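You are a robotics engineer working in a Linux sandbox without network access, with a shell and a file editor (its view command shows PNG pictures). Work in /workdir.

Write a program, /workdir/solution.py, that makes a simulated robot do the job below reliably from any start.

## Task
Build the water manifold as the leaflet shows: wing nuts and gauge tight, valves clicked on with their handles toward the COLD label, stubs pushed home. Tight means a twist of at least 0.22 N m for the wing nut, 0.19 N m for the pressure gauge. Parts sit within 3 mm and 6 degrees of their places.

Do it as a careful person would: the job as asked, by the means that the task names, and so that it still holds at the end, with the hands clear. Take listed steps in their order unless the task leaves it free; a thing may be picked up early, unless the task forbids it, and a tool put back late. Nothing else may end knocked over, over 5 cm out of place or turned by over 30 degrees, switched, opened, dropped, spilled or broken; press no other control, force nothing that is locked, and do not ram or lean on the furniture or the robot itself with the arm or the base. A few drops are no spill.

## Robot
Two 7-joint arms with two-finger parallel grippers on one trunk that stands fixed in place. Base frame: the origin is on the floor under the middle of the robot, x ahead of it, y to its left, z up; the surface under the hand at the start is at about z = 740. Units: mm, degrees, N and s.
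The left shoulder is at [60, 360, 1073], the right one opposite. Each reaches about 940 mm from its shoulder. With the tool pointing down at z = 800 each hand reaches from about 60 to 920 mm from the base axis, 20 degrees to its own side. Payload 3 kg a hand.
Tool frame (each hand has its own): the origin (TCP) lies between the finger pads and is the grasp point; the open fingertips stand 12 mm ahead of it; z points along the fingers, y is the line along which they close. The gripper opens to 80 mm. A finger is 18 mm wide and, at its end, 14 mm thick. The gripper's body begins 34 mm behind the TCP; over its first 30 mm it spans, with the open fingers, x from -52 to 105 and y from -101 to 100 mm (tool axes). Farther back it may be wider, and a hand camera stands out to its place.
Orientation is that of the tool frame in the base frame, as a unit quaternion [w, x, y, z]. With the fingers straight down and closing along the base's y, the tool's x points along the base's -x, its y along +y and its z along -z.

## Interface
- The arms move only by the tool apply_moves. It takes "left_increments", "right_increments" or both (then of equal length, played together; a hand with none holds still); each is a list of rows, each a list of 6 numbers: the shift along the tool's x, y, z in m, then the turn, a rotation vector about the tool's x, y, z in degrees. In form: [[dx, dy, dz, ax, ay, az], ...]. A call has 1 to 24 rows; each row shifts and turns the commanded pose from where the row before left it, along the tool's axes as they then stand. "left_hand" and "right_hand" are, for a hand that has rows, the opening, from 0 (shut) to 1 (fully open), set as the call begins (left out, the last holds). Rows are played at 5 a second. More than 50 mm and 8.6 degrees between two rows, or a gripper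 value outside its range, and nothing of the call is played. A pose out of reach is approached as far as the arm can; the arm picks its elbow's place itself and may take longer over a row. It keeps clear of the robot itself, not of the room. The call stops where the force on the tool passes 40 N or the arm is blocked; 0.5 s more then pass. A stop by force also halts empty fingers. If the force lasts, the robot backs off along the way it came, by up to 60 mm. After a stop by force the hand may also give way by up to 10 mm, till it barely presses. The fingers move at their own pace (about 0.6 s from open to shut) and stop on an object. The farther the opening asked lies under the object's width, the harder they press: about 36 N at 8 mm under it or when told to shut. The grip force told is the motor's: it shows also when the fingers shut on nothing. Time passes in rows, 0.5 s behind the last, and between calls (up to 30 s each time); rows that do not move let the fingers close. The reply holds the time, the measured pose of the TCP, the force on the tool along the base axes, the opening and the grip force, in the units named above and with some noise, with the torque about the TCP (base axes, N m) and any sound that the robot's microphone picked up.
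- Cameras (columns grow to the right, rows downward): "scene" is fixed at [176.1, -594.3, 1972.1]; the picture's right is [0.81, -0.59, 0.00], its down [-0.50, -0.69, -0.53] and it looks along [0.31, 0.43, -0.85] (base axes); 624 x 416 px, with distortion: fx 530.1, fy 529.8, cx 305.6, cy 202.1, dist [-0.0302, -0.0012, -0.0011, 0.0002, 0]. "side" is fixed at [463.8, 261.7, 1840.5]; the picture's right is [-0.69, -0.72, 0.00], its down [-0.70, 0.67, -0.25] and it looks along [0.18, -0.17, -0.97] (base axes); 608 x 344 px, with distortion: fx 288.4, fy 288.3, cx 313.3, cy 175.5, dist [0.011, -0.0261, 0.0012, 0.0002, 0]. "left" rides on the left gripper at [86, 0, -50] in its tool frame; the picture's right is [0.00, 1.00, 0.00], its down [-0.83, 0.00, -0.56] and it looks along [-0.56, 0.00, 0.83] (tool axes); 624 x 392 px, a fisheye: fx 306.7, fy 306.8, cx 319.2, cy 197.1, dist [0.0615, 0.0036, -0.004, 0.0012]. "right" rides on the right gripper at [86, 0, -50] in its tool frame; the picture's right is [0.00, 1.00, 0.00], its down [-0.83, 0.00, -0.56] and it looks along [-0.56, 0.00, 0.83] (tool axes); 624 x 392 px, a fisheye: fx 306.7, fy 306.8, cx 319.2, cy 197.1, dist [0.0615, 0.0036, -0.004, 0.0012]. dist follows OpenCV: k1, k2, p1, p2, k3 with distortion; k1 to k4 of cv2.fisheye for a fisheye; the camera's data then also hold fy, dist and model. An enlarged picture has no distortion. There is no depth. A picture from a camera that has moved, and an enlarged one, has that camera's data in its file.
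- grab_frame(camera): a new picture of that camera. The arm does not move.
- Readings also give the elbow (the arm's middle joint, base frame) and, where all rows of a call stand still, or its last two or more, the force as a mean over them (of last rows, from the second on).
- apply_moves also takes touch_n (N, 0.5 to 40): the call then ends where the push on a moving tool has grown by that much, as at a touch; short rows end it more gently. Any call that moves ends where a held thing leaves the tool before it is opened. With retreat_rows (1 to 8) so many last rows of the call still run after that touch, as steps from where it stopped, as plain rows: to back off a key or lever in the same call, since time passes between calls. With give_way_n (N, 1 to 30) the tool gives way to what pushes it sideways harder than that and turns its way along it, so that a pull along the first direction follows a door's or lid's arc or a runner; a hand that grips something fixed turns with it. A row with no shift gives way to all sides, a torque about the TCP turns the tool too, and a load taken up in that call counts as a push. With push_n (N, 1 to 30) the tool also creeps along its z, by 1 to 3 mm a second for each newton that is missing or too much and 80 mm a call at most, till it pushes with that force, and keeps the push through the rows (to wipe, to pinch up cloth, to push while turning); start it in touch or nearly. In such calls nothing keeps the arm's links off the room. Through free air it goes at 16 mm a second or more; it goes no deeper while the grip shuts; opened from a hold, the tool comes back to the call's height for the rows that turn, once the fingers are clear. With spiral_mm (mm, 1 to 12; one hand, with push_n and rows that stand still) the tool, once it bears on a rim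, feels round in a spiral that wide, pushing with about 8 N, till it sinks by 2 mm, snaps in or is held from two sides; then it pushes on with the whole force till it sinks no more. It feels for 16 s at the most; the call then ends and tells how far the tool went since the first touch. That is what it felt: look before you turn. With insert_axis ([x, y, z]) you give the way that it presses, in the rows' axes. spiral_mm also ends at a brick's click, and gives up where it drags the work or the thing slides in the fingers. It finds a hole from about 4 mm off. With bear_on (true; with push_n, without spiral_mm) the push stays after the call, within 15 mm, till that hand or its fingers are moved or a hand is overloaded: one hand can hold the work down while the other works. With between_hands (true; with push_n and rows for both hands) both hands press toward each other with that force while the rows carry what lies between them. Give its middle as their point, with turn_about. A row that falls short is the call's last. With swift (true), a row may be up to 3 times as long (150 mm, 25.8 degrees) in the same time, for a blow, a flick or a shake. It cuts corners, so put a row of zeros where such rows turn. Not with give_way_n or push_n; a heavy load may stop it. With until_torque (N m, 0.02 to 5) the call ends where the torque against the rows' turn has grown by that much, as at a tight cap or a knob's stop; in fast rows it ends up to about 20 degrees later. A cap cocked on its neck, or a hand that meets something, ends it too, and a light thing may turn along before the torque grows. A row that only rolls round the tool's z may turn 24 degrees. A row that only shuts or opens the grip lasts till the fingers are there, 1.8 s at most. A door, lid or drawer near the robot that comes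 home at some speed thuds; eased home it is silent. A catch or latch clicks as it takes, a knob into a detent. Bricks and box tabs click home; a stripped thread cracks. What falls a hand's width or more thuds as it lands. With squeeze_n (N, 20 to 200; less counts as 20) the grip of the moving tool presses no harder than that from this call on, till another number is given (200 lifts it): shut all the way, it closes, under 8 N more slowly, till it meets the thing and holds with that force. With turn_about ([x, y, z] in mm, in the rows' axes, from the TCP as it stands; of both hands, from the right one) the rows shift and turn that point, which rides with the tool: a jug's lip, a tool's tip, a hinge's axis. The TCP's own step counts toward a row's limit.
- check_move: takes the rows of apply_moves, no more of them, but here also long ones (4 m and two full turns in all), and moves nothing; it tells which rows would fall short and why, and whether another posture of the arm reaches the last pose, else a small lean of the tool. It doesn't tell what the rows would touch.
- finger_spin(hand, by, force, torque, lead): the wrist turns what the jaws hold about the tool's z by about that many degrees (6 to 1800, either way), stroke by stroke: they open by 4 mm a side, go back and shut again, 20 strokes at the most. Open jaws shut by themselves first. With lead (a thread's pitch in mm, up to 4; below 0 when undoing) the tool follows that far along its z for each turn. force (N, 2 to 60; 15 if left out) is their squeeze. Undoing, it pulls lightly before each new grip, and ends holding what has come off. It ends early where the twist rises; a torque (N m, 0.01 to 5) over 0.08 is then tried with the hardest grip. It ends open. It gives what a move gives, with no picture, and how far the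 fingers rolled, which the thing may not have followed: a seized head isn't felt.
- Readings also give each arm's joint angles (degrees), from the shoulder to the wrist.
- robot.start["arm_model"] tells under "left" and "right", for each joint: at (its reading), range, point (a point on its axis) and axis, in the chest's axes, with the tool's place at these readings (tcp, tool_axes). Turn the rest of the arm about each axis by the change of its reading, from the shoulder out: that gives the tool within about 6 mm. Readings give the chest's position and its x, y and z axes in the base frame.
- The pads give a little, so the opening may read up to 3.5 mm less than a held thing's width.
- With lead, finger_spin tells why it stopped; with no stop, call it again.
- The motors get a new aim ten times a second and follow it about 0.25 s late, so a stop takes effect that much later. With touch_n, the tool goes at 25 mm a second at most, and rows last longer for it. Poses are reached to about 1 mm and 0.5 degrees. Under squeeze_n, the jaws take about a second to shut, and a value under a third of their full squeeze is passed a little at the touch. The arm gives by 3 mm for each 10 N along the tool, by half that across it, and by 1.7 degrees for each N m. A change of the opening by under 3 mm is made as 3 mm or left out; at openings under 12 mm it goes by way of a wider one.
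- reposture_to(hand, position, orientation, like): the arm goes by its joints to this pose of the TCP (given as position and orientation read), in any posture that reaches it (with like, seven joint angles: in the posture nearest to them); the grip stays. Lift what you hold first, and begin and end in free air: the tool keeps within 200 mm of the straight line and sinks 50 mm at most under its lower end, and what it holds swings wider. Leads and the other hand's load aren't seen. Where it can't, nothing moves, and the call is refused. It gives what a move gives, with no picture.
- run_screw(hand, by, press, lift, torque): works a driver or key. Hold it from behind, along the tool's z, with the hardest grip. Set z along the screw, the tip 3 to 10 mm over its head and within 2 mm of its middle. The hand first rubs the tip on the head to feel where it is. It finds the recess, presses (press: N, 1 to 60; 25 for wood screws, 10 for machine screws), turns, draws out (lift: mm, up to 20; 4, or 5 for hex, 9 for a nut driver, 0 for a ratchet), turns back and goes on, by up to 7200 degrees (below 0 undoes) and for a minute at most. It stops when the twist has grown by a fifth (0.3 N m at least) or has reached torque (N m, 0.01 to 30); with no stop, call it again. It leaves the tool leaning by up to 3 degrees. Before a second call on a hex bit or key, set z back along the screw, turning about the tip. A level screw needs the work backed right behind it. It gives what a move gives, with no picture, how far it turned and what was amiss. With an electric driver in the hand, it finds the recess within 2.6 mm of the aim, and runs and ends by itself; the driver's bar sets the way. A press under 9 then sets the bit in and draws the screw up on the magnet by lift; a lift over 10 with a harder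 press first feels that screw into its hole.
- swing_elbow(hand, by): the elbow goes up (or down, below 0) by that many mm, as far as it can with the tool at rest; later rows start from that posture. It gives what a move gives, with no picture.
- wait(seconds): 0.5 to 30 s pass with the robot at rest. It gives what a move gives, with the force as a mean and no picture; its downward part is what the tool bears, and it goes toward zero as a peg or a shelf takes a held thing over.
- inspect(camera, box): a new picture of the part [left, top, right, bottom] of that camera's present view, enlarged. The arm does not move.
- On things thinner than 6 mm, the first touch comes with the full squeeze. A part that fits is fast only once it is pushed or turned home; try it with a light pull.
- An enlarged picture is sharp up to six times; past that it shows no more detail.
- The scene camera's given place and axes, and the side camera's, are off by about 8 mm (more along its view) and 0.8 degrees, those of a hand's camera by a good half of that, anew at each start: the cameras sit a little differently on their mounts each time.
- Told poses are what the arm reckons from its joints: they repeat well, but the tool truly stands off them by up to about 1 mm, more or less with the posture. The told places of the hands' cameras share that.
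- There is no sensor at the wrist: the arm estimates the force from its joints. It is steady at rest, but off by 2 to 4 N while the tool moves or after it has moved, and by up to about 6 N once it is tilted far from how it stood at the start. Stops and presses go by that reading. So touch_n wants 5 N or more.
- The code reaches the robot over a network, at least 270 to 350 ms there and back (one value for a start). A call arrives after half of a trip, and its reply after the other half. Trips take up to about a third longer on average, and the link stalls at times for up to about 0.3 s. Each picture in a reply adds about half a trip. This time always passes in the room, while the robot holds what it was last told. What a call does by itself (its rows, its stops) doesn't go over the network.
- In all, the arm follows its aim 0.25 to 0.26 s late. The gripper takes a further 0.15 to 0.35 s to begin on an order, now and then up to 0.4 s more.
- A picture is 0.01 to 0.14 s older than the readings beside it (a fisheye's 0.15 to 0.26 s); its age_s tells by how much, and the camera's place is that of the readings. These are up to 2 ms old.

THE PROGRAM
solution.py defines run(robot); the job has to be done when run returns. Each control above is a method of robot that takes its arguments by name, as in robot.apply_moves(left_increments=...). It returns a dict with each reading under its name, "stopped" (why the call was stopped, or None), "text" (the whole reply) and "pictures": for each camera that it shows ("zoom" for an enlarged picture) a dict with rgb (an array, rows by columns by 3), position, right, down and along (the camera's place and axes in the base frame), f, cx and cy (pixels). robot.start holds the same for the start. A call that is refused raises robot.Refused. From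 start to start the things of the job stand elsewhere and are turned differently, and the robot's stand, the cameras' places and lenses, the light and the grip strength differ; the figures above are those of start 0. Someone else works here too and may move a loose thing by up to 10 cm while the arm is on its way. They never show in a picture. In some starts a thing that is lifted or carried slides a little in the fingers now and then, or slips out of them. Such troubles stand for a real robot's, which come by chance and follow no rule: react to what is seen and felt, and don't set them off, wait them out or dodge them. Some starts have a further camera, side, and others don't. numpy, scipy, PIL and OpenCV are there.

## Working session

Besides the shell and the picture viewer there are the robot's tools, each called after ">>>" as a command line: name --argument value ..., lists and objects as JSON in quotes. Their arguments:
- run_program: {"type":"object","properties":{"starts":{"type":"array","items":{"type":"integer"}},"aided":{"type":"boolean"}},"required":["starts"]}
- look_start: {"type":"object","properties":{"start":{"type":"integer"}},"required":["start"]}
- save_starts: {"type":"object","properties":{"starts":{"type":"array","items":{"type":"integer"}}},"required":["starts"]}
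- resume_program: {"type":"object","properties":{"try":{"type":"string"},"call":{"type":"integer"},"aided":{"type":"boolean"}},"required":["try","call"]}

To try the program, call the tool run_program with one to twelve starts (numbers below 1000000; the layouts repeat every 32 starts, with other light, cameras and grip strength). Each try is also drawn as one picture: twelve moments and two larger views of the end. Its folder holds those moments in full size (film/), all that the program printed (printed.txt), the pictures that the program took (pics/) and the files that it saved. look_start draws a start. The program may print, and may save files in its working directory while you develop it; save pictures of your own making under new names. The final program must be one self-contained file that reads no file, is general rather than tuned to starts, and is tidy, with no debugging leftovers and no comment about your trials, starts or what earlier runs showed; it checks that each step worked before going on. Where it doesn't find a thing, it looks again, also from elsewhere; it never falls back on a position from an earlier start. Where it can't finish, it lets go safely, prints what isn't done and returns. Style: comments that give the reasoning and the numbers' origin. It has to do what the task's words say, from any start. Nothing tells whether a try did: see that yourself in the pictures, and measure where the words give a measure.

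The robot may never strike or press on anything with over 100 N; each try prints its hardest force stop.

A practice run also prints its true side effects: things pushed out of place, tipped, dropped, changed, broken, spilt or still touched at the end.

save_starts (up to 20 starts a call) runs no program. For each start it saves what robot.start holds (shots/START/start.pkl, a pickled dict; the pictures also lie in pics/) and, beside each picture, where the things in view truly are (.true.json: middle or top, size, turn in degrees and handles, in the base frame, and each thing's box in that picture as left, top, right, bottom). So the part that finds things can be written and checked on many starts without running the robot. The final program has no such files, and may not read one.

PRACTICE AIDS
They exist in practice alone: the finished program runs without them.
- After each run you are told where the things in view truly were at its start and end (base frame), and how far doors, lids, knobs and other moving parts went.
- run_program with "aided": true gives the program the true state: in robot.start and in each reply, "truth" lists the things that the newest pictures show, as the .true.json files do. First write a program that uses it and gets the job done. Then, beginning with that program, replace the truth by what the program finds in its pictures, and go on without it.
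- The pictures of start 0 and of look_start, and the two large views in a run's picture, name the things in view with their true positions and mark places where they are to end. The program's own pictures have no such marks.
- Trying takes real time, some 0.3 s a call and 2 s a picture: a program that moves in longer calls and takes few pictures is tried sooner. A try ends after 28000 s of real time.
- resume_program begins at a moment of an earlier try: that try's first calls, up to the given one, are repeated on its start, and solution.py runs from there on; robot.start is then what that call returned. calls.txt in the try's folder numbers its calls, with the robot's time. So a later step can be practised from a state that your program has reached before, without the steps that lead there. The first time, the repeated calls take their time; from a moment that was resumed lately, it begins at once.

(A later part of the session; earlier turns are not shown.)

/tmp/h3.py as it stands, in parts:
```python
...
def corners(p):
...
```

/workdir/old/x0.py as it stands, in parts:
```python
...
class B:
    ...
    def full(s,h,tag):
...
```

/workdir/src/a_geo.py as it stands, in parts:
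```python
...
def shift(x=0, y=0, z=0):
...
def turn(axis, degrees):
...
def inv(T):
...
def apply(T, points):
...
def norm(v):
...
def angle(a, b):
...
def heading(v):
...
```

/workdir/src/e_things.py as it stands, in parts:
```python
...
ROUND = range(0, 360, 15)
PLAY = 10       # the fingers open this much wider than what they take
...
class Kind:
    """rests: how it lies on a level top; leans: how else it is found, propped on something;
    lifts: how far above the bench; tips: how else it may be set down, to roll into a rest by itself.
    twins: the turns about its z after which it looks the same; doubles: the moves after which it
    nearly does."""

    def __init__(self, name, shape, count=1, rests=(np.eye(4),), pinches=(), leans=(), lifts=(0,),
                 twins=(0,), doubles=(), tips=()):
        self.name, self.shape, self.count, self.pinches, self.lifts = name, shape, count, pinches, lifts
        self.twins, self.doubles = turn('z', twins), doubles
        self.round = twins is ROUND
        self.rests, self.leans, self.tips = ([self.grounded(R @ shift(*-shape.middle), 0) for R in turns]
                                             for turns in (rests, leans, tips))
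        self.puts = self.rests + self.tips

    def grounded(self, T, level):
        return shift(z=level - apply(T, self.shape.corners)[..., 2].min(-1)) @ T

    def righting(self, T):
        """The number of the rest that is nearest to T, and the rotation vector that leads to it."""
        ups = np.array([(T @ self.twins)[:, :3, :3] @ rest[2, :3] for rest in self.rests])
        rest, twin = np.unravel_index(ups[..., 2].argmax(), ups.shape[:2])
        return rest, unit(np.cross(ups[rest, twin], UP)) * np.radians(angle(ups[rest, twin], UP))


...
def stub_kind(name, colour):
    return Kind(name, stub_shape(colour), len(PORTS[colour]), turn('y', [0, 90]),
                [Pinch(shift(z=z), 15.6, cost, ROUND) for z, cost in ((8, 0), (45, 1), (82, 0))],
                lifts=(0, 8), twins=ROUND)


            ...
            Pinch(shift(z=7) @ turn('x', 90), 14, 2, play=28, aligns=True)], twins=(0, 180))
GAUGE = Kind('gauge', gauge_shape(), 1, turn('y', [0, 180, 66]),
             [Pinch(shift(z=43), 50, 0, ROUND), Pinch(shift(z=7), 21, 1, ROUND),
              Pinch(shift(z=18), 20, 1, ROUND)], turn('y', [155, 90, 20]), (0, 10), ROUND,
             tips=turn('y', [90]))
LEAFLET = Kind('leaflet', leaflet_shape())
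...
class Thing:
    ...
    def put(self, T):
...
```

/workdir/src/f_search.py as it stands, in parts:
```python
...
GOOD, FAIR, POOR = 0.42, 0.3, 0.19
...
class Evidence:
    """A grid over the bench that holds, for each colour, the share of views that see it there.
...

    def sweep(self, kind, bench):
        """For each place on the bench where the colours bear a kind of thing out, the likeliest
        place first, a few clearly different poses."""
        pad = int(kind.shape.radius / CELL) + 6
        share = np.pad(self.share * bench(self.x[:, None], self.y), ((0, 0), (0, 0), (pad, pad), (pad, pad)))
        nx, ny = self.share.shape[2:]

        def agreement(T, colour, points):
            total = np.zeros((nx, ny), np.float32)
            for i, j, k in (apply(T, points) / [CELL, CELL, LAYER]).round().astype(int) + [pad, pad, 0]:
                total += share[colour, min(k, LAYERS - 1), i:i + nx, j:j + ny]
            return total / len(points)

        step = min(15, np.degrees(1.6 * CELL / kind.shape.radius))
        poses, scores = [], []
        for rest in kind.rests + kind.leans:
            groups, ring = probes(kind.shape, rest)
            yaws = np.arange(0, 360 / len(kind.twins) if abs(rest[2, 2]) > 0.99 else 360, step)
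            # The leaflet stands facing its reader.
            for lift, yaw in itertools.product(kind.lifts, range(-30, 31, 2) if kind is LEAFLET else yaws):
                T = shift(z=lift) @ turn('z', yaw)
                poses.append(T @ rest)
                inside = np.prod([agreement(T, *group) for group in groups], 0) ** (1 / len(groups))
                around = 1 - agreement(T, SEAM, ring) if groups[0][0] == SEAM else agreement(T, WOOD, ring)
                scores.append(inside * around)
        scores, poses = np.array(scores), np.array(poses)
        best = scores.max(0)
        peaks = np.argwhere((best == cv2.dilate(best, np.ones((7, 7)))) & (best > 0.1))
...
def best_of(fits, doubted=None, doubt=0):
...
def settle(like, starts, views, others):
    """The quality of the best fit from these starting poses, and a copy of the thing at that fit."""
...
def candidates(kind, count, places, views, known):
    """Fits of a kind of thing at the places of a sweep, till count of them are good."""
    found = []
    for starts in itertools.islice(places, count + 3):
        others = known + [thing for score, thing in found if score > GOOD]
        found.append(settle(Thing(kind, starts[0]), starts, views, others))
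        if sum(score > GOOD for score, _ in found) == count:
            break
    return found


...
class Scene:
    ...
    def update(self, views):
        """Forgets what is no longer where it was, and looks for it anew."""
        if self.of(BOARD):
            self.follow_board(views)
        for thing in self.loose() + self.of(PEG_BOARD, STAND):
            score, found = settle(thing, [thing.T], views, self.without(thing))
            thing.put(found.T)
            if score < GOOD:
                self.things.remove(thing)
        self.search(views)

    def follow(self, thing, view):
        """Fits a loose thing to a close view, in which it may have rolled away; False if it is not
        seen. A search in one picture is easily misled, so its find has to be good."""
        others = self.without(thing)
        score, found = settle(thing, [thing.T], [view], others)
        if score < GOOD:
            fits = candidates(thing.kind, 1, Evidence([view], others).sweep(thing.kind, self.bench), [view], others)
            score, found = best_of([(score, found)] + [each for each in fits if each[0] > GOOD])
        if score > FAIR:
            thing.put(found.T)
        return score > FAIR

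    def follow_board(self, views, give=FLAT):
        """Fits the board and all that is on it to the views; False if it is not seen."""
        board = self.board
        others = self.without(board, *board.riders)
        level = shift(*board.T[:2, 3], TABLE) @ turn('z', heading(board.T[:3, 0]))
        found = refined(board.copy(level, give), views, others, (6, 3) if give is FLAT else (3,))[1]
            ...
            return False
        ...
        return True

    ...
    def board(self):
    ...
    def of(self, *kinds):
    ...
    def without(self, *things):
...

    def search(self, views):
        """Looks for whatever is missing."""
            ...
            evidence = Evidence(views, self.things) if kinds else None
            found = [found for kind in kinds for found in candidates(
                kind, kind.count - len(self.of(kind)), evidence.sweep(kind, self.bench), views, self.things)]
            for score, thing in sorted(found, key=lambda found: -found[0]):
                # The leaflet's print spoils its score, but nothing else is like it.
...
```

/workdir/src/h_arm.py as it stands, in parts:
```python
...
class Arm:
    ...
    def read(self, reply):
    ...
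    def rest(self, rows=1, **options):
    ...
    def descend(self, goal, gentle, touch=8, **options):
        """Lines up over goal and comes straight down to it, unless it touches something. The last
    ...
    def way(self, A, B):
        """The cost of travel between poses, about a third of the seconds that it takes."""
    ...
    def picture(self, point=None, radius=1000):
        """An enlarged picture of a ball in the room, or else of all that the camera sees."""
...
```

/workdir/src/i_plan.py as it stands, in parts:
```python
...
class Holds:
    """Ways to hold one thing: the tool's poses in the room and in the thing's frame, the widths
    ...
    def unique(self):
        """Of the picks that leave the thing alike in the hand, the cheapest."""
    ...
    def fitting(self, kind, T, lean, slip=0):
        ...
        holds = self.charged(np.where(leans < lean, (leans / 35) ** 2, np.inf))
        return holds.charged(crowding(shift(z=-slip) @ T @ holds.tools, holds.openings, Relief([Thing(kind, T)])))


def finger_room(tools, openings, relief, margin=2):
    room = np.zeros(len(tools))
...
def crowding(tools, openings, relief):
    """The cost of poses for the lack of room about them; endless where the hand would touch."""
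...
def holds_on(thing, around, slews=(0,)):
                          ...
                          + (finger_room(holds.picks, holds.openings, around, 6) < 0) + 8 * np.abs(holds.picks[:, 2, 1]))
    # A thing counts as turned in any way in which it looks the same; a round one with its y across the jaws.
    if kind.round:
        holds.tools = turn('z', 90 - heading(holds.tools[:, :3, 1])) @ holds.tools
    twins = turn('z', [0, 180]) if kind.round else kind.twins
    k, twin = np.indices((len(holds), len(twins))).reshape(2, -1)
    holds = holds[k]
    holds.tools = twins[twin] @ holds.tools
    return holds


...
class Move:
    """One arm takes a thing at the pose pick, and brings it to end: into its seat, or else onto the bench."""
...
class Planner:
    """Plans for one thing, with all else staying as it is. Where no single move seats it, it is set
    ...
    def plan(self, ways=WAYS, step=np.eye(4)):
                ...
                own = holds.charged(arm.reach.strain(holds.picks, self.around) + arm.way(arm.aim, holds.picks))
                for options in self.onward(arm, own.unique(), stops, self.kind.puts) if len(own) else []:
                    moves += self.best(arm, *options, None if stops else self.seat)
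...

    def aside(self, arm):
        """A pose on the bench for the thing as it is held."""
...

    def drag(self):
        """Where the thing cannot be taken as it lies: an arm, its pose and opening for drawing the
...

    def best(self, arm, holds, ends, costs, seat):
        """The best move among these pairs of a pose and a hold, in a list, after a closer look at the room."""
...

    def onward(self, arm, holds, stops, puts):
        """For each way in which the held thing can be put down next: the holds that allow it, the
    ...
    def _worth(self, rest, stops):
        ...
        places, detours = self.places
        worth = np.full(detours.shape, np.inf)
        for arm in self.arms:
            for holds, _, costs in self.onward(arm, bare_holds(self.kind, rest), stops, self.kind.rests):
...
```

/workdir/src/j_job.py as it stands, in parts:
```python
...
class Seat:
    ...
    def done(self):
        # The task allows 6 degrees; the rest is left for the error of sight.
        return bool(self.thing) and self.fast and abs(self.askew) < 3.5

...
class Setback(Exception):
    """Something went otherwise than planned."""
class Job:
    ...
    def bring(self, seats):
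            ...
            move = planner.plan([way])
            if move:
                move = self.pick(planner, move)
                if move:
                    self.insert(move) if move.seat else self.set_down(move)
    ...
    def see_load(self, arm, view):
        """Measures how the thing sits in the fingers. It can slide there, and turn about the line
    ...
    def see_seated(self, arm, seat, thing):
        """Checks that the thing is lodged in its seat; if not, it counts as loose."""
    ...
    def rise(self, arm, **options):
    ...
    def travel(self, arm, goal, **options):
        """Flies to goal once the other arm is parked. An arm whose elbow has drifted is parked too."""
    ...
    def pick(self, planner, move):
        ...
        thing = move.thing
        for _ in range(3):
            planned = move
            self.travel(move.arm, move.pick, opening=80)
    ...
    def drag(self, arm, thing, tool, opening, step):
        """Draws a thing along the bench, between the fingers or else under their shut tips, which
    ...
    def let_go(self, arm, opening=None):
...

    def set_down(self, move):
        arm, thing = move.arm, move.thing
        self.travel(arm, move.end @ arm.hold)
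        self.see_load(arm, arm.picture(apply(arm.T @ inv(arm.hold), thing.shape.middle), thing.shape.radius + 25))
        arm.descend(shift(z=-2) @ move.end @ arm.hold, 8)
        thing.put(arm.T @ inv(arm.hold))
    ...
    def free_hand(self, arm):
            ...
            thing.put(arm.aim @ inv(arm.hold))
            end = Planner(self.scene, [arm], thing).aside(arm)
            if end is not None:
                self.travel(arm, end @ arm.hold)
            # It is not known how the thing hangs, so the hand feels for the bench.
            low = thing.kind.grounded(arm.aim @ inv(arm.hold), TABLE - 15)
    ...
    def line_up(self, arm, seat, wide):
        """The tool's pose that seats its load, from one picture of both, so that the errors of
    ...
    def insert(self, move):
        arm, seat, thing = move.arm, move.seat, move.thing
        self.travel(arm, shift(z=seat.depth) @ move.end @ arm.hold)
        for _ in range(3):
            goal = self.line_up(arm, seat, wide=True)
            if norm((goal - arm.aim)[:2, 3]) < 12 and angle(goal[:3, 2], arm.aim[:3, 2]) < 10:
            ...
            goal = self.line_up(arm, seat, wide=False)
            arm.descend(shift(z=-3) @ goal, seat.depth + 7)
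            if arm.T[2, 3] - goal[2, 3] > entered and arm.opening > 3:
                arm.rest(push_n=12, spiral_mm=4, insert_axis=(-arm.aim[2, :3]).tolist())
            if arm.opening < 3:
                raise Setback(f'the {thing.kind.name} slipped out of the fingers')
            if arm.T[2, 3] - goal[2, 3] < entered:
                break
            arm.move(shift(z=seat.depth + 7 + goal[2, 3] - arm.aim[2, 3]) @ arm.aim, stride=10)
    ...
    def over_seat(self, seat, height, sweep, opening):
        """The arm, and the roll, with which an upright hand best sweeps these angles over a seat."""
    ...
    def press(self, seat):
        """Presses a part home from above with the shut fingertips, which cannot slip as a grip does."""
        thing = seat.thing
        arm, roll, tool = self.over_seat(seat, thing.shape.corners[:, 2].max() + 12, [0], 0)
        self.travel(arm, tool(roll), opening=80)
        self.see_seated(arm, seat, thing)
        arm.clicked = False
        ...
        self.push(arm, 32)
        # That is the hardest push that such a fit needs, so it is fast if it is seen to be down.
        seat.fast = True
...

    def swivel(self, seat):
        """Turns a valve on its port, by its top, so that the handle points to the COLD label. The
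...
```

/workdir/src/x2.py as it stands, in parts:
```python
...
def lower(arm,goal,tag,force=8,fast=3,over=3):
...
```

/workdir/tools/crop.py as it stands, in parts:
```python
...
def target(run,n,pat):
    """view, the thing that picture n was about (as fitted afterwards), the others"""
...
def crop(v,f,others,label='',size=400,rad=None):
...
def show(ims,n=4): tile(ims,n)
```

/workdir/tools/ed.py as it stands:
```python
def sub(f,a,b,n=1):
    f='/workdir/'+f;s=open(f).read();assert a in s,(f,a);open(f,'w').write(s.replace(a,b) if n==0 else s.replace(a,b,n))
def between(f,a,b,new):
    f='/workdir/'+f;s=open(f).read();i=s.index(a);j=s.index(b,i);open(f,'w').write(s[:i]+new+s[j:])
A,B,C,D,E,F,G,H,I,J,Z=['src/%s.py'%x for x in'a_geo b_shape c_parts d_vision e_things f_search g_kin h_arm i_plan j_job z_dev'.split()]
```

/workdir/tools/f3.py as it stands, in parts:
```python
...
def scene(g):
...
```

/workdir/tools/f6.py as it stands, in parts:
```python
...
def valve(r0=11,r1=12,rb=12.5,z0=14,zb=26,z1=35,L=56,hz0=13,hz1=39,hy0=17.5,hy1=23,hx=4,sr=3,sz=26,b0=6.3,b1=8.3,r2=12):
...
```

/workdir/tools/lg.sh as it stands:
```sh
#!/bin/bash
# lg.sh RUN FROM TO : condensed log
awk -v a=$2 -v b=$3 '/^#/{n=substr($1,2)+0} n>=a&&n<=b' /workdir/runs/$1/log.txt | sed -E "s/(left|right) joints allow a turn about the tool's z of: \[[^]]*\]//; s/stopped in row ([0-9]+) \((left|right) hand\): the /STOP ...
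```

View /workdir/v/a.png

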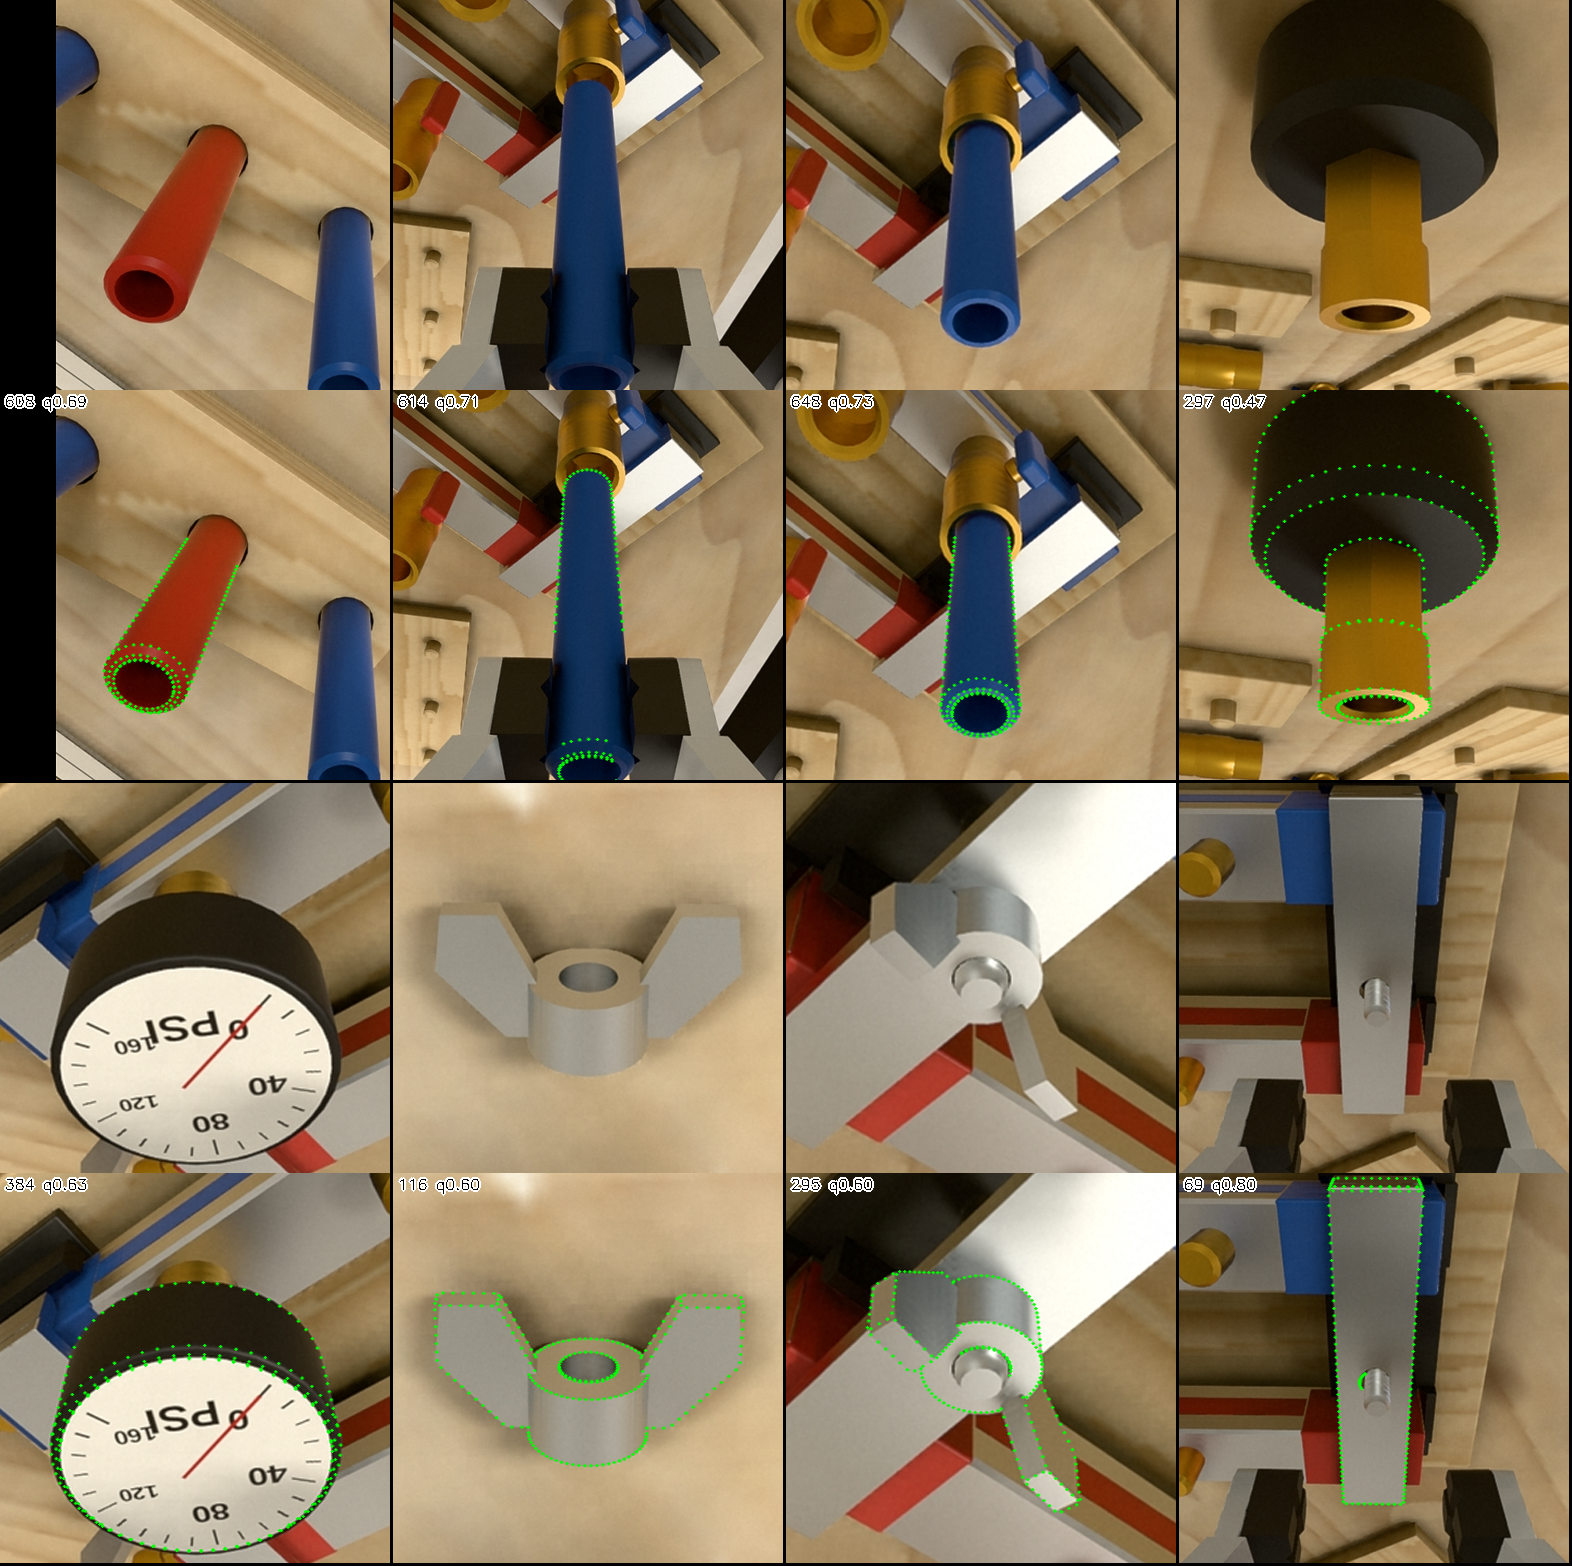

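```bash
cd /workdir && tools/lg.sh 033_start116 295 308; grep -A22 "survey @30" runs/033_start116/log.txt | grep -i gauge;  tools/lg.sh 033_start98 337 350; awk '/survey @35/{f=1} f&&/gauge \[/{print;exit}' runs/033_start98/log.txt;  awk '/survey @3[01]/{f=1} f&&/gauge \[/{print;exit}' runs/033_start116/log.txt
cat > /tmp/t3.py <<'E'
exec(open('/workdir/tools/crop.py').read())
ims=[]
for run,n in (('033_start116',306),('033_start98',348)):
    v,t,o=target(run,n,'gauge$');ims.append(crop(v,t,o,'%d'%n,size=500,rad=90))
show(ims)
E
python3 /tmp/t3.py
```

```text
 fit board (6, 3) q 0.38 e 0.60 [-0.5 -0.4 1.4 0.2 0.3 -0.1]
 fit wing nut (5, 2) q 0.28 [-0.5 0 0.1 1.6 -0.1 4.8]
 fit wing nut (5, 2) q 0.31 [-0.5 -0.1 0.2 0.8 -0.5 7.7]
 fit wing nut (5, 2) q 0.59 [-0.3 -0.4 0.5 -0.6 -0.9 6.8]
== pick @295 t 700 right gauge at [659.8 94 766.4] lean 40/50 to [ 624.5 -334.4 765 ] bench cost 13.6
#296 cpu 1.3 t 703.8 r n7 d197 a43 hand: 1.0 p [659.7 93.2 844.7] F [-0.3 -0.8 2.2] Mz 0.16 o 80.0 
== see_loose @296 t 704 right 
 fit gauge (10, 5) q 0.47 [0 -1 0.5 0.1 -0.2 1.3]
 fit gauge (6, 3) q 0.47 [ 0 0 0.6 0.1 -0.2 0.4]
 fit gauge (6, 3) q 0.47 [0 -1 0.6 0.1 -0.2 1.5]
#298 t 709.5 r n7 d60 a2 touch_n: 8, hand: 0.39 p [658.9 92.3 785.6] F [-0.2 0.2 2.6] Mz 0.01 o 31.2 
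#299 t 710.9 r n1 d0 a0 hand: 0.0 p [659 92.3 785.7] F [0.2 0.3 2.8] Mz 0.02 o 20.4 
== set_down @299 t 711 right gauge at [659.7 93 766.9] lean 40/50 to [ 624.5 -334.4 765 ] bench cost 13.3
#300 t 715.3 r n18 d528 a97 p [ 622.4 -342 839.9] F [ 0.4 0.7 -2.5] Mz -0.11 o 20.4 
 fit gauge (3, 2) q 0.51 [-0.5 0.3 0.5 -0.4 0.2 0.1]
 fit gauge (6, 3) q 0.51 [-0.5 0.3 0.5 -0.2 1.1 0.2]
#302 t 720.7 r n7 d79 a0 touch_n: 8 p [ 623.3 -341.3 764.5] F [ 0.7 -0.5 -1.8] Mz -0.17 o 20.4 STOP7 force
#303 t 721.9 r n1 d0 a0 hand: 0.39 p [ 623.4 -341.3 764.6] F [ 0.6 -0.6 -1 ] Mz -0.17 o 31.2 
#304 t 723.8 r n5 d69 a0 p [ 622.8 -341.3 833.4] F [ 0.8 1 -1.8] Mz -0.07 o 31.2 
== pick @304 t 724 right gauge at [ 621.2 -349.6 760.2] lean 36/30 to [ 537.3 -101.9 799.2] gauge cost 4.7
#305 t 727.3 r n12 d27 a86 hand: 1.0 p [ 618.2 -365.5 838.2] F [-0.6 -0.6 2 ] Mz 0.05 o 79.8 
== see_loose @305 t 727 right 
 fit gauge (10, 5) q 0.15 [ -1.2 -15.7 -6 -19.9 2.9 -0.8]
 fit gauge (10, 5) q 0.06 [ 2 13.9 -17.1 -1.7 1.3 -2.4]
 fit gauge (10, 5) q 0.10 [ 6.1 21.8 -14.9 33.9 -8.6 -5.1]
 fit gauge (10, 5) q 0.11 [ -2 15.6 -15 8.3 4.6 9.7]
!! SETBACK the gauge is not where it was
== free_hand @306 t 727 left
#307 t 730.0 l n1 d0 a0 hand: 0.82 p [ 420.1 559.8 1049.8] F [ 0.1 -1.1 0.3] Mz 0.02 o 65.6 
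#308 t 731.3 l n2 d0 a0 p [ 420.1 559.8 1049.8] F [ 0 -1 0.2] Mz 0.03 o 65.6 
== free_hand @308 t 731 right
#337 cpu 1.2 t 782.6 l n7 d73 a0 touch_n: 8, hand: 0.75 p [630.4 370 766.8] F [-1.1 0.8 -1 ] Mz -0.12 o 60.0 
#338 t 784.5 l n1 d0 a0 hand: 0.0 p [630.5 369.9 766.9] F [-1.1 1.1 -0.8] Mz -0.11 o 48.5 
== set_down @338 t 784 left gauge at [640.1 359.9 777.2] lean 25/39 to [447.3 156.9 749.6] bench cost 10.7
#339 t 788.2 l n14 d382 a75 p [409.6 169.9 840.5] F [ 1.4 -1.1 -0.9] Mz 0.26 o 48.5 
 fit gauge (3, 2) q 0.55 [-0.2 0.6 -0.7 0.7 -0.6 -0.5]
 fit gauge (6, 3) q 0.55 [-0.2 0.6 -0.7 1.5 -0.8 -0.8]
#341 t 793.3 l n7 d76 a1 touch_n: 8 p [410.9 168.5 769.8] F [ 0.3 -0.3 -0.1] Mz 0.48 o 48.5 STOP7 force
#342 t 794.6 l n1 d0 a0 hand: 0.75 p [410.9 168.5 769.8] F [ 0.4 -0.3 -0.1] Mz 0.50 o 60.5 
#343 t 796.5 l n5 d64 a0 p [411.7 168.9 833.9] F [ 0.7 0.9 -0.5] Mz 0.37 o 60.5 
== pick @343 t 796 right gauge at [424.7 164 760.2] lean 46/20 to [548.9 74.8 799.7] gauge cost 4.9
#344 t 800.4 l n14 d460 a48 p [ 420 561.1 1049 ] F [-0.6 0.2 -2.3] Mz -0.02 o 60.5 
#345 t 801.9 reposture_tol n1 d0 a0 position: [420.0, 560.0, 1050.0], orientation: [0.0, 0.0, 1.0, 0.0], like: [-10, -23, -18, 145, -8, 58, -23] p [ 420.2 560.1 1049.7] F [-1 0.4 -2.2] Mz 0.07 o 60.5
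#346 t 807.5 r n24 d786 a163 hand: 1.0 p [407.8 169.4 833.7] F [-2.7 1.2 -0.1] Mz 0.12 o 79.9 
#347 t 808.5 r n1 d0 a0 hand: 1.0 p [408 168.9 833.8] F [-2.7 1.5 -0.1] Mz 0.09 o 79.9 
== see_loose @347 t 808 right 
 fit gauge (10, 5) q 0.31 [-0.6 0.9 1.2 2.4 -1.8 -0.8]
 fit gauge (6, 3) q 0.30 [-0.1 0 1 -0.2 -0.6 1.2]
 fit gauge (6, 3) q 0.30 [-0.7 0.9 0.9 -0.2 -0.6 0.4]
 fit gauge (10, 5) q 0.11 [ -8.6 2.3 -17.3 17.2 29.1 2.1]
 fit gauge (10, 5) q 0.05 [-1.6 3 2.5 25.9 0.3 36.7]
 fit gauge (10, 5) q 0.07 [ 0.7 -2.7 -7.6 4.7 9.2 -10.8]
 fit gauge (10, 5) q 0.06 [-1.6 1.8 -6.9 23.8 -2.1 25.9]
!! SETBACK the gauge is not where it was
== free_hand @348 t 808 left
#349 cpu 1.0 t 811.3 l n1 d0 a0 hand: 0.88 p [ 420.2 560 1050 ] F [-1.6 -0.7 -0.5] Mz 0.10 o 70.6 
#350 t 812.6 l n2 d0 a0 p [ 420.2 560 1050 ] F [-1.5 -0.7 -0.6] Mz 0.12 o 70.6 
== free_hand @350 t 813 right
    gauge [424.8 162.6 760.7] tilt 66
    gauge [ 621.4 -361.7  765.3] tilt 92
```

View /workdir/v/a.png

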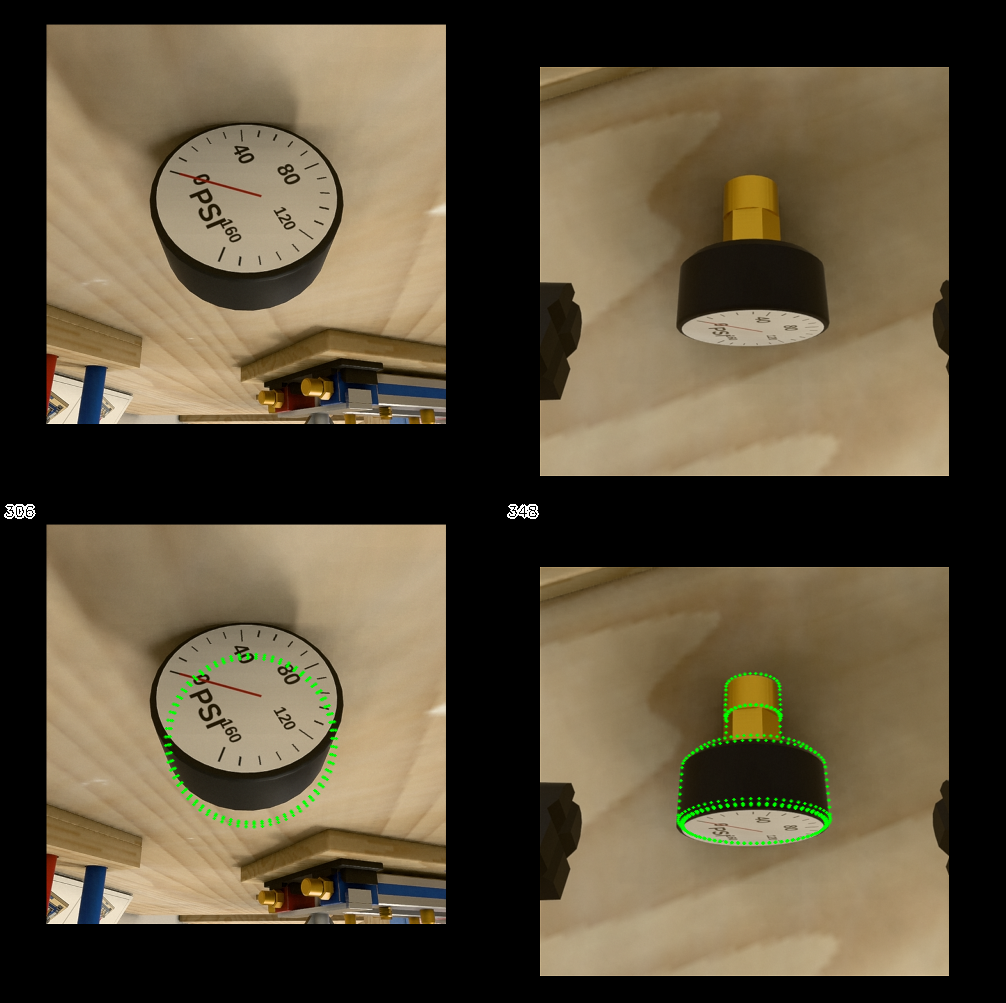

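```bash
cd /workdir && for f in runs/03[1-3]*/log.txt; do echo $f; awk '/^== (insert|set_down|pick|drag|tighten|swivel|press)/{c=$0} /left the|slip|thud|land|drop/{if($0~/^#/){s=$0; sub(/.*q \[[^]]*\]/,"",s); sub(/(left|right) joints allow[^]]*\]/,"",s); print "   ",$1, substr(c,1,60), "|", substr(s,1,150)}} /^!!/{print "     ",$0}' $f; done 2>&1 | cut -c1-230
```

```text
runs/031_start72/log.txt
      !! SETBACK the fingers did not get the strap
      !! SETBACK the wing nut is not where it was
      !! SETBACK the wing nut is not where it was
      !! SETBACK the wing nut is not where it was
      !! SETBACK the wing nut is not where it was
runs/031_start74/log.txt
runs/031_start84/log.txt
      !! SETBACK the fingers met something at the red valve
      !! SETBACK the fingers met something at the red valve
      !! SETBACK the fingers met something at the red valve
      !! SETBACK the fingers met something at the red valve
      !! SETBACK the fingers met something at the red valve
runs/031_start93/log.txt
      !! SETBACK the wing nut is not where it was
      !! SETBACK the wing nut is not where it was
      !! SETBACK the wing nut is not where it was
      !! SETBACK the wing nut is not where it was
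      !! SETBACK the wing nut is not where it was
runs/032_start105/log.txt
      !! SETBACK the blue valve is not where it was
runs/032_start72/log.txt
runs/032_start84/log.txt
      !! SETBACK the fingers did not get the strap
      !! SETBACK no way to bring the cold valve 3
      !! SETBACK no way to bring the cold valve 3
      !! SETBACK no way to bring the cold valve 3
      !! SETBACK no way to bring the cold valve 3
      !! SETBACK the blue valve is not where it was
runs/032_start93/log.txt
runs/033_start102/log.txt
    #32 == insert @31 t 97 left cold manifold at [794.    4.  761.9] |   stopped in row 8 (left hand): the held thing left the tool; the commanded pose is now the measured one
      !! SETBACK the left hand was stopped on its way
    #307 == insert @306 t 737 right gauge at [475.3 152.7 767.3] lean |   stopped in row 4 (right hand): the held thing left the tool; the commanded pose is now the measured one
      !! SETBACK the right hand was stopped on its way
      !! SETBACK the blue valve met something on its way down
    #508 == insert @507 t 1233 right blue valve at [425.5 210.6 768.6 |   stopped in row 4 (right hand): the held thing left the tool; the commanded pose is now the measured one
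      !! SETBACK the right hand was stopped on its way
      !! SETBACK no way to bring the cold stub 3
      !! SETBACK no way to bring the cold stub 3
      !! SETBACK no way to bring the cold stub 3
runs/033_start114/log.txt
      !! SETBACK no way to bring the cold stub 3
      !! SETBACK no way to bring the cold stub 3
      !! SETBACK no way to bring the cold stub 3
      !! SETBACK no way to bring the cold stub 3
      !! SETBACK no way to bring the cold stub 3
      !! SETBACK no way to bring the cold stub 3
      !! SETBACK no way to bring the cold stub 3
runs/033_start116/log.txt
    #74 == insert @73 t 200 right strap at [ 639.2 -499.2  749. ] le |   stopped in row 3 (right hand): the held thing left the tool; the commanded pose is now the measured one
      !! SETBACK the right hand was stopped on its way
      !! SETBACK the gauge is not where it was
    #461 == set_down @458 t 1102 left red valve at [394.  347.4 751.1 |   stopped in row 3 (left hand): the held thing left the tool; the commanded pose is now the measured one
      !! SETBACK the red valve met something on its way down
      !! SETBACK no way to bring the cold stub 3
      !! SETBACK no way to bring the cold stub 3
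      !! SETBACK no way to bring the cold stub 3
      !! SETBACK no way to bring the cold stub 3
runs/033_start98/log.txt
    #307 == set_down @306 t 710 left gauge at [626.7 342.2 775.8] lea |   stopped in row 4 (left hand): the held thing left the tool; the commanded pose is now the measured one
      !! SETBACK the left hand was stopped on its way
      !! SETBACK the gauge is not where it was
    #516 == set_down @515 t 1231 right red valve at [439.1 330.4 751. |   stopped in row 10 (right hand): the held thing left the tool; the commanded pose is now the measured one
      !! SETBACK the right hand was stopped on its way
      !! SETBACK the hot stub 2 does not go home
      !! SETBACK no way to bring the cold stub 3
      !! SETBACK no way to bring the cold stub 3
      !! SETBACK no way to bring the cold stub 3
```

```bash
cd /workdir && cat > /tmp/e.py <<'E'
exec(open('/workdir/tools/ed.py').read())
# kinds
sub(E,'''    twins: the turns about its z after which it looks the same; doubles: the moves after which it
    nearly does."""''','''    twins: the turns about its z after which it looks the same; doubles: the moves after which it
    nearly does; reversible: whether either end may be the lower."""''')
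sub(E,"twins=(0,), doubles=(), tips=()):","twins=(0,), doubles=(), tips=(), reversible=False):")
sub(E,'''        self.round = twins is ROUND
''','''        self.round = twins is ROUND
        # The moves that make another hold of a hold; a round thing is held with its y across the jaws.
        self.swaps = turn('z', [0, 180]) if self.round else self.twins
        if reversible:
            self.swaps = np.vstack([self.swaps, self.swaps @ shift(*2 * shape.middle) @ turn('y', 180)])
''')
sub(E,'''                lifts=(0, 8), twins=ROUND)''','''                turn('y', [70, 45, 20]), (0, 8), ROUND, reversible=True)''')
sub(E,"turn('y', [0, 180, 66]),","turn('y', [0, 180, 66, 90]),")
sub(E,'''turn('y', [155, 90, 20]), (0, 10), ROUND,
             tips=turn('y', [90]))''','''turn('y', [155, 20]), (0, 10), ROUND)''')
between(I,"    # A thing counts as turned in any way","    return holds\n\n\ndef rough","""    if kind.round:
        holds.tools = turn('z', 90 - heading(holds.tools[:, :3, 1])) @ holds.tools
    k, swap = np.indices((len(holds), len(kind.swaps))).reshape(2, -1)
    holds = holds[k]
    holds.tools = kind.swaps[swap] @ holds.tools
""")
# search
sub(F,"def sweep(self, kind, bench):","def sweep(self, kind, bench, perches=()):")
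sub(F,'''        place first, a few clearly different poses."""''','''        place first, a few clearly different poses. perches: further heights at which a part may lie."""''')
sub(F,'''        poses, scores = [], []
''','''        poses, scores, lifts = [], [], kind.lifts + perches * bool(kind.pinches)
''')
sub(F,"itertools.product(kind.lifts, range(-30","itertools.product(lifts, range(-30")
sub(F,'''                self.things.remove(thing)
        self.search(views)
''','''                self.things.remove(thing)
        # What has been dropped may lie on the board, on the rack or on a manifold.
        self.search(views, (18, 33, 52))
''')
sub(F,"def search(self, views):","def search(self, views, perches=()):")
sub(F,'''            found = [found for kind in kinds for found in candidates(
                kind, kind.count - len(self.of(kind)), evidence.sweep(kind, self.bench), views, self.things)]
''','''            found = []
            for kind in kinds:
                places = evidence.sweep(kind, self.bench, perches)
                found += candidates(kind, kind.count - len(self.of(kind)), places, views, self.things)
''')
between(F,"    def follow(self, thing, view):","    def follow_board",'''    def follow(self, thing, view):
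        """Fits a loose thing to a close view, in which it may have rolled away; False if it is not
        seen. A search in one picture is easily misled, so its find has to be good; a poor fit will
        do only just where the thing was expected."""
        others = self.without(thing)
        score, found = settle(thing, [thing.T], [view], others)
        if score < GOOD:
            fits = candidates(thing.kind, 1, Evidence([view], others).sweep(thing.kind, self.bench), [view], others)
            score, found = best_of([(score, found)] + [each for each in fits if each[0] > GOOD])
        expected = norm(found.middle - thing.middle) < 3 and angle(found.T[:3, 2], thing.T[:3, 2]) < 6
        if score < (POOR if expected else FAIR):
            return False
        thing.put(found.T)
        return True

''')
# planner
between(I,"                for options in self.onward(arm, own.unique()","    def drag(self):",'''                moves += self.moves(arm, own.unique(), stops) if len(own) else []
            if moves:
                return min(moves, key=lambda move: move.cost)

    def go_on(self, arm):
        """The same for the thing as the arm already holds it. With no seat, it is just put aside."""
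        holds = Holds(arm.aim[None], arm.hold[None], *np.full((3, 1), arm.opening + PLAY))
        for stops in (0, 1, 2) if self.seat else (1,):
            moves = self.moves(arm, holds, stops)
            if moves:
                return min(moves, key=lambda move: move.cost)

''')
between(I,"    def best(self, arm, holds, ends","    def onward(",'''    def moves(self, arm, holds, stops):
        """The best move to each way of putting the thing down, after a closer look at the room."""
        moves = []
        for able, ends, costs in self.onward(arm, holds, stops, self.kind.puts):
            costs = costs + able.costs + arm.way(able.picks, ends[:, None] @ able.tools)
            e, k = np.unravel_index(np.argsort(costs, None)[:min(200, np.isfinite(costs).sum())], costs.shape)
            costs = costs[e, k] + crowding(ends[e] @ able.tools[k], able.openings[k], self.around)
            moves += [Move(arm, self.thing, able[k[i]], ends[e[i]], None if stops else self.seat, costs[i])
                      for i in np.argsort(costs)[:1] if np.isfinite(costs[i])]
        return moves

''')
sub(I,"        worth = np.full(detours.shape, np.inf)\n","        if not self.seat:\n            return detours\n        worth = np.full(detours.shape, np.inf)\n")
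# job
sub(J,"abs(self.askew) < 3.5","abs(self.askew) < 2.5")
sub(J,"# The task allows 6 degrees; the rest is left for the error of sight.","# The task allows 6 degrees; the rest is left for the error of sight, and for the stub's rubbing.")
sub(J,'''                if move:
                    self.insert(move)''','''                if move:
                    move = self.carry(planner, move)
                    self.insert(move)''')
sub(J,'''    def set_down(self, move):
        arm, thing = move.arm, move.thing
        self.travel(arm, move.end @ arm.hold)
        self.see_load(arm, arm.picture(apply(arm.T @ inv(arm.hold), thing.shape.middle), thing.shape.radius + 25))
''','''    def carry(self, planner, move):
        """Takes the thing over its place, or by a new plan if it has swung in the fingers."""
        arm, thing = move.arm, move.thing
        for _ in range(3):
            self.travel(arm, move.end @ arm.hold)
            self.see_load(arm, arm.picture(apply(arm.T @ inv(arm.hold), thing.shape.middle), thing.shape.radius + 25))
            if angle(arm.hold[:3, 2], move.hold[:3, 2]) < 8:
                return move
            move = planner.go_on(arm)
            if not move:
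                break
        raise Setback(f'the {thing.kind.name} has swung in the fingers')

    def set_down(self, move):
        arm, thing = move.arm, move.thing
''')
sub(J,'''            end = Planner(self.scene, [arm], thing).aside(arm)
            if end is not None:
                self.travel(arm, end @ arm.hold)
''','''            aside = Planner(self.scene, [arm], thing).go_on(arm)
            if aside:
                self.travel(arm, aside.end @ arm.hold)
''')
sub(J,'''        self.travel(arm, shift(z=seat.depth) @ move.end @ arm.hold)
        for _ in range(3):
            goal = self.line_up(arm, seat, wide=True)''','''        for _ in range(3):
            goal = self.line_up(arm, seat, wide=True)''')
E
python3 /tmp/e.py; grep -n "aside\|\.best(" tools/*.py src/*.py
```

```text
src/i_plan.py:228:        """The same for the thing as the arm already holds it. With no seat, it is just put aside."""
src/j_job.py:60:        aside = angle(tools[..., :2, 0], -board.T[:2, 1]) * self.handle
src/j_job.py:61:        return np.where(aside < 80, ramp(aside, 30, 80), np.inf)
src/j_job.py:371:            aside = Planner(self.scene, [arm], thing).go_on(arm)
src/j_job.py:372:            if aside:
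src/j_job.py:373:                self.travel(arm, aside.end @ arm.hold)
```

```bash
cd /workdir && cat > /tmp/e.py <<'E'
exec(open('/workdir/tools/ed.py').read())
between(J,"            arm.descend(shift(z=-3) @ goal, seat.depth + 7)\n","            if arm.opening < 3:",'''            held_up = lambda: arm.T[2, 3] - goal[2, 3] > entered and arm.opening > 3
            arm.descend(shift(z=-3) @ goal, seat.depth + 7)
            if held_up() and seat.push:
                # The bevels lead it in if it is nearly there. A spiral would not notice that, and
                # would go on at the bottom of the bore, where its rubbing turns the valve.
                arm.descend(shift(z=goal[2, 3] - 3 - arm.aim[2, 3]) @ arm.aim, seat.depth + 7, touch=14)
            if held_up():
                arm.rest(push_n=12, spiral_mm=4, insert_axis=(-arm.aim[2, :3]).tolist())
''')
sub(J,"            if arm.T[2, 3] - goal[2, 3] < entered:\n","            if not held_up():\n")
between(J,"        # That is the hardest push that such a fit needs","    def swivel",'''        # That is the hardest push that such a fit needs, and the fingertips tell its height best.
        home = arm.T[2, 3] - tip - (self.scene.board.T @ seat.place)[2, 3] < 2.5
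        self.rise(arm)
        self.let_go(arm, 80)
        self.see_seated(arm, seat, thing)
        seat.fast = bool(home)
        if not home:
            raise Setback(f'the {seat.name} does not go home')

''')
sub(J,'''        thing = seat.thing
        arm, roll, tool = self.over_seat(seat, thing.shape.corners[:, 2].max() + 12, [0], 0)
''','''        thing = seat.thing
        tip = thing.shape.corners[:, 2].max() + 12
        arm, roll, tool = self.over_seat(seat, tip, [0], 0)
''')
E
python3 /tmp/e.py; grep -n "pre@\|== press" runs/03*/log.txt | head -20; cat tools/plan.py; cat tools/staged.py
```

```text
runs/031_start74/log.txt:1322:== press @626 t 1497 hot stub 2
runs/032_start72/log.txt:666:== press @372 t 832 hot valve 1
runs/032_start72/log.txt:1080:== press @544 t 1246 cold stub 1
runs/033_start102/log.txt:1591:== press @747 t 1808 hot stub 2
runs/033_start114/log.txt:1264:== press @610 t 1448 hot stub 2
runs/033_start116/log.txt:1437:== press @693 t 1698 cold stub 2
runs/033_start98/log.txt:1485:== press @731 t 1769 hot stub 2
runs/033_start98/log.txt:1554:== press @764 t 1832 hot stub 2
exec(open('/workdir/tools/staged.py').read())
for n in map(int,a):
    J=staged(n,0);log=[];t0=time.time();worst=0;ok='OK';rng=np.random.default_rng(n+100*int(os.environ.get('MOVE',0)))
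    if os.environ.get('MOVE'):
        R=Fake(n,int(os.environ['MOVE']));R.things=J.scene.things
        for t in J.scene.loose():
            if t.kind not in STUB.values() and levelled(t) is not None and abs(t.kind.grounded(t.T,TABLE)[2,3]-t.T[2,3])<3: R.scatter(t,shift(*t.middle)@turn('z',rng.uniform(-30,30))@shift(*-t.middle)@t.T,30)
    def done(m):
        log.append('%s%s%d/%d%s'%(m.arm.name[0],m.thing.kind.name.split()[-1][0],round(lean_of(m.pick)),round(lean_of(m.end@m.hold)),('' if m.seat else '*')+'S'*bool(abs(m.opening-m.width-10)>.1 and abs(m.opening-m.width-28)>.1)+'V'*bool(m.width==14)+'T'*(not m.seat and any(np.allclose(m.end[2,:3],r[2,:3]) for r in m.thing.kind.tips))))
        for arm in J.arms: arm.aim=arm.park
        m.arm.aim=shift(z=70)@m.end@m.hold;m.thing.T=m.end
        if not m.seat:
            t=m.thing;sp=t.kind.righting(t.T)[1];t.budge(np.r_[np.cross(sp,UP)*(t.middle[2]-TABLE),sp]);t.put(t.kind.grounded(t.T,TABLE))
        if not m.seat: m.thing.places.append(m.thing.middle);m.thing.budge(np.r_[rng.normal(0,1.5,2),0,0,0,rng.normal(0,.04)])
        if m.seat:
            J.note_seated(m.seat,m.thing);m.seat.fast=True
            if m.seat.thread: J.over_seat(m.seat,m.seat.thread.height,range(-105,121,15),m.seat.thread.clear);m.thing.T=shift(z=-m.seat.thread.travel)@m.end
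            if m.seat.push: J.over_seat(m.seat,m.thing.shape.corners[:,2].max()+12,[0],0)
            if m.seat.handle: [J.over_seat(m.seat,54,sg*np.linspace(-4,18,4),34) for sg in (1,-1)]
    def drag(arm,t,tool,o,step): log.append('DRAG%s%s%d/%d/o%d'%(arm.name[0],t.kind.name.split()[-1][0],norm(step[:3,3]),round(lean_of(tool)),o));t.T=step@t.T
    J.pick=lambda p,m:J.scene.failed.append(m.pick) or m;J.insert=J.set_down=done;J.drag=drag
    try:
        for k,seats in enumerate(J.steps):
            for _ in range(25):
                t1=time.time();go=J.advance(seats);worst=max(worst,time.time()-t1)
                if not go: break
            else: raise Setback('loop')
    except Setback as e:
        ok='FAIL %s'%e;pickle.dump(([(t.kind.name,t.T,t in J.scene.loose()) for t in J.scene.things],k),open(f'/tmp/stuck{n}.pkl','wb'))
    print(n,ok,'moves %d cpu %.0f worst %.1f'%(len(log),time.time()-t0,worst),' '.join(log),flush=True)
import sys;a=sys.argv[1:];sys.argv=sys.argv[:1]
exec(open('/workdir/tools/fake.py').read())
def staged(n,k):
    R=Fake(n,0);J=Job(R);J.scene.things=[Thing(t.kind,t.T) for t in R.things];J.scene.bench=lambda x,y,m=0:(x>290+m)&(x<1200-m)&(np.abs(y)<680-m)
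    for arm in J.arms: arm.aim=arm.park
    for seats in J.steps[:k]:
        for s in seats:
            t=[t for t in J.scene.loose() if t.kind is s.kind][0];t.T=J.scene.board.T@s.place@shift(z=-s.thread.travel if s.thread else 0);J.note_seated(s,t)
    return J
```

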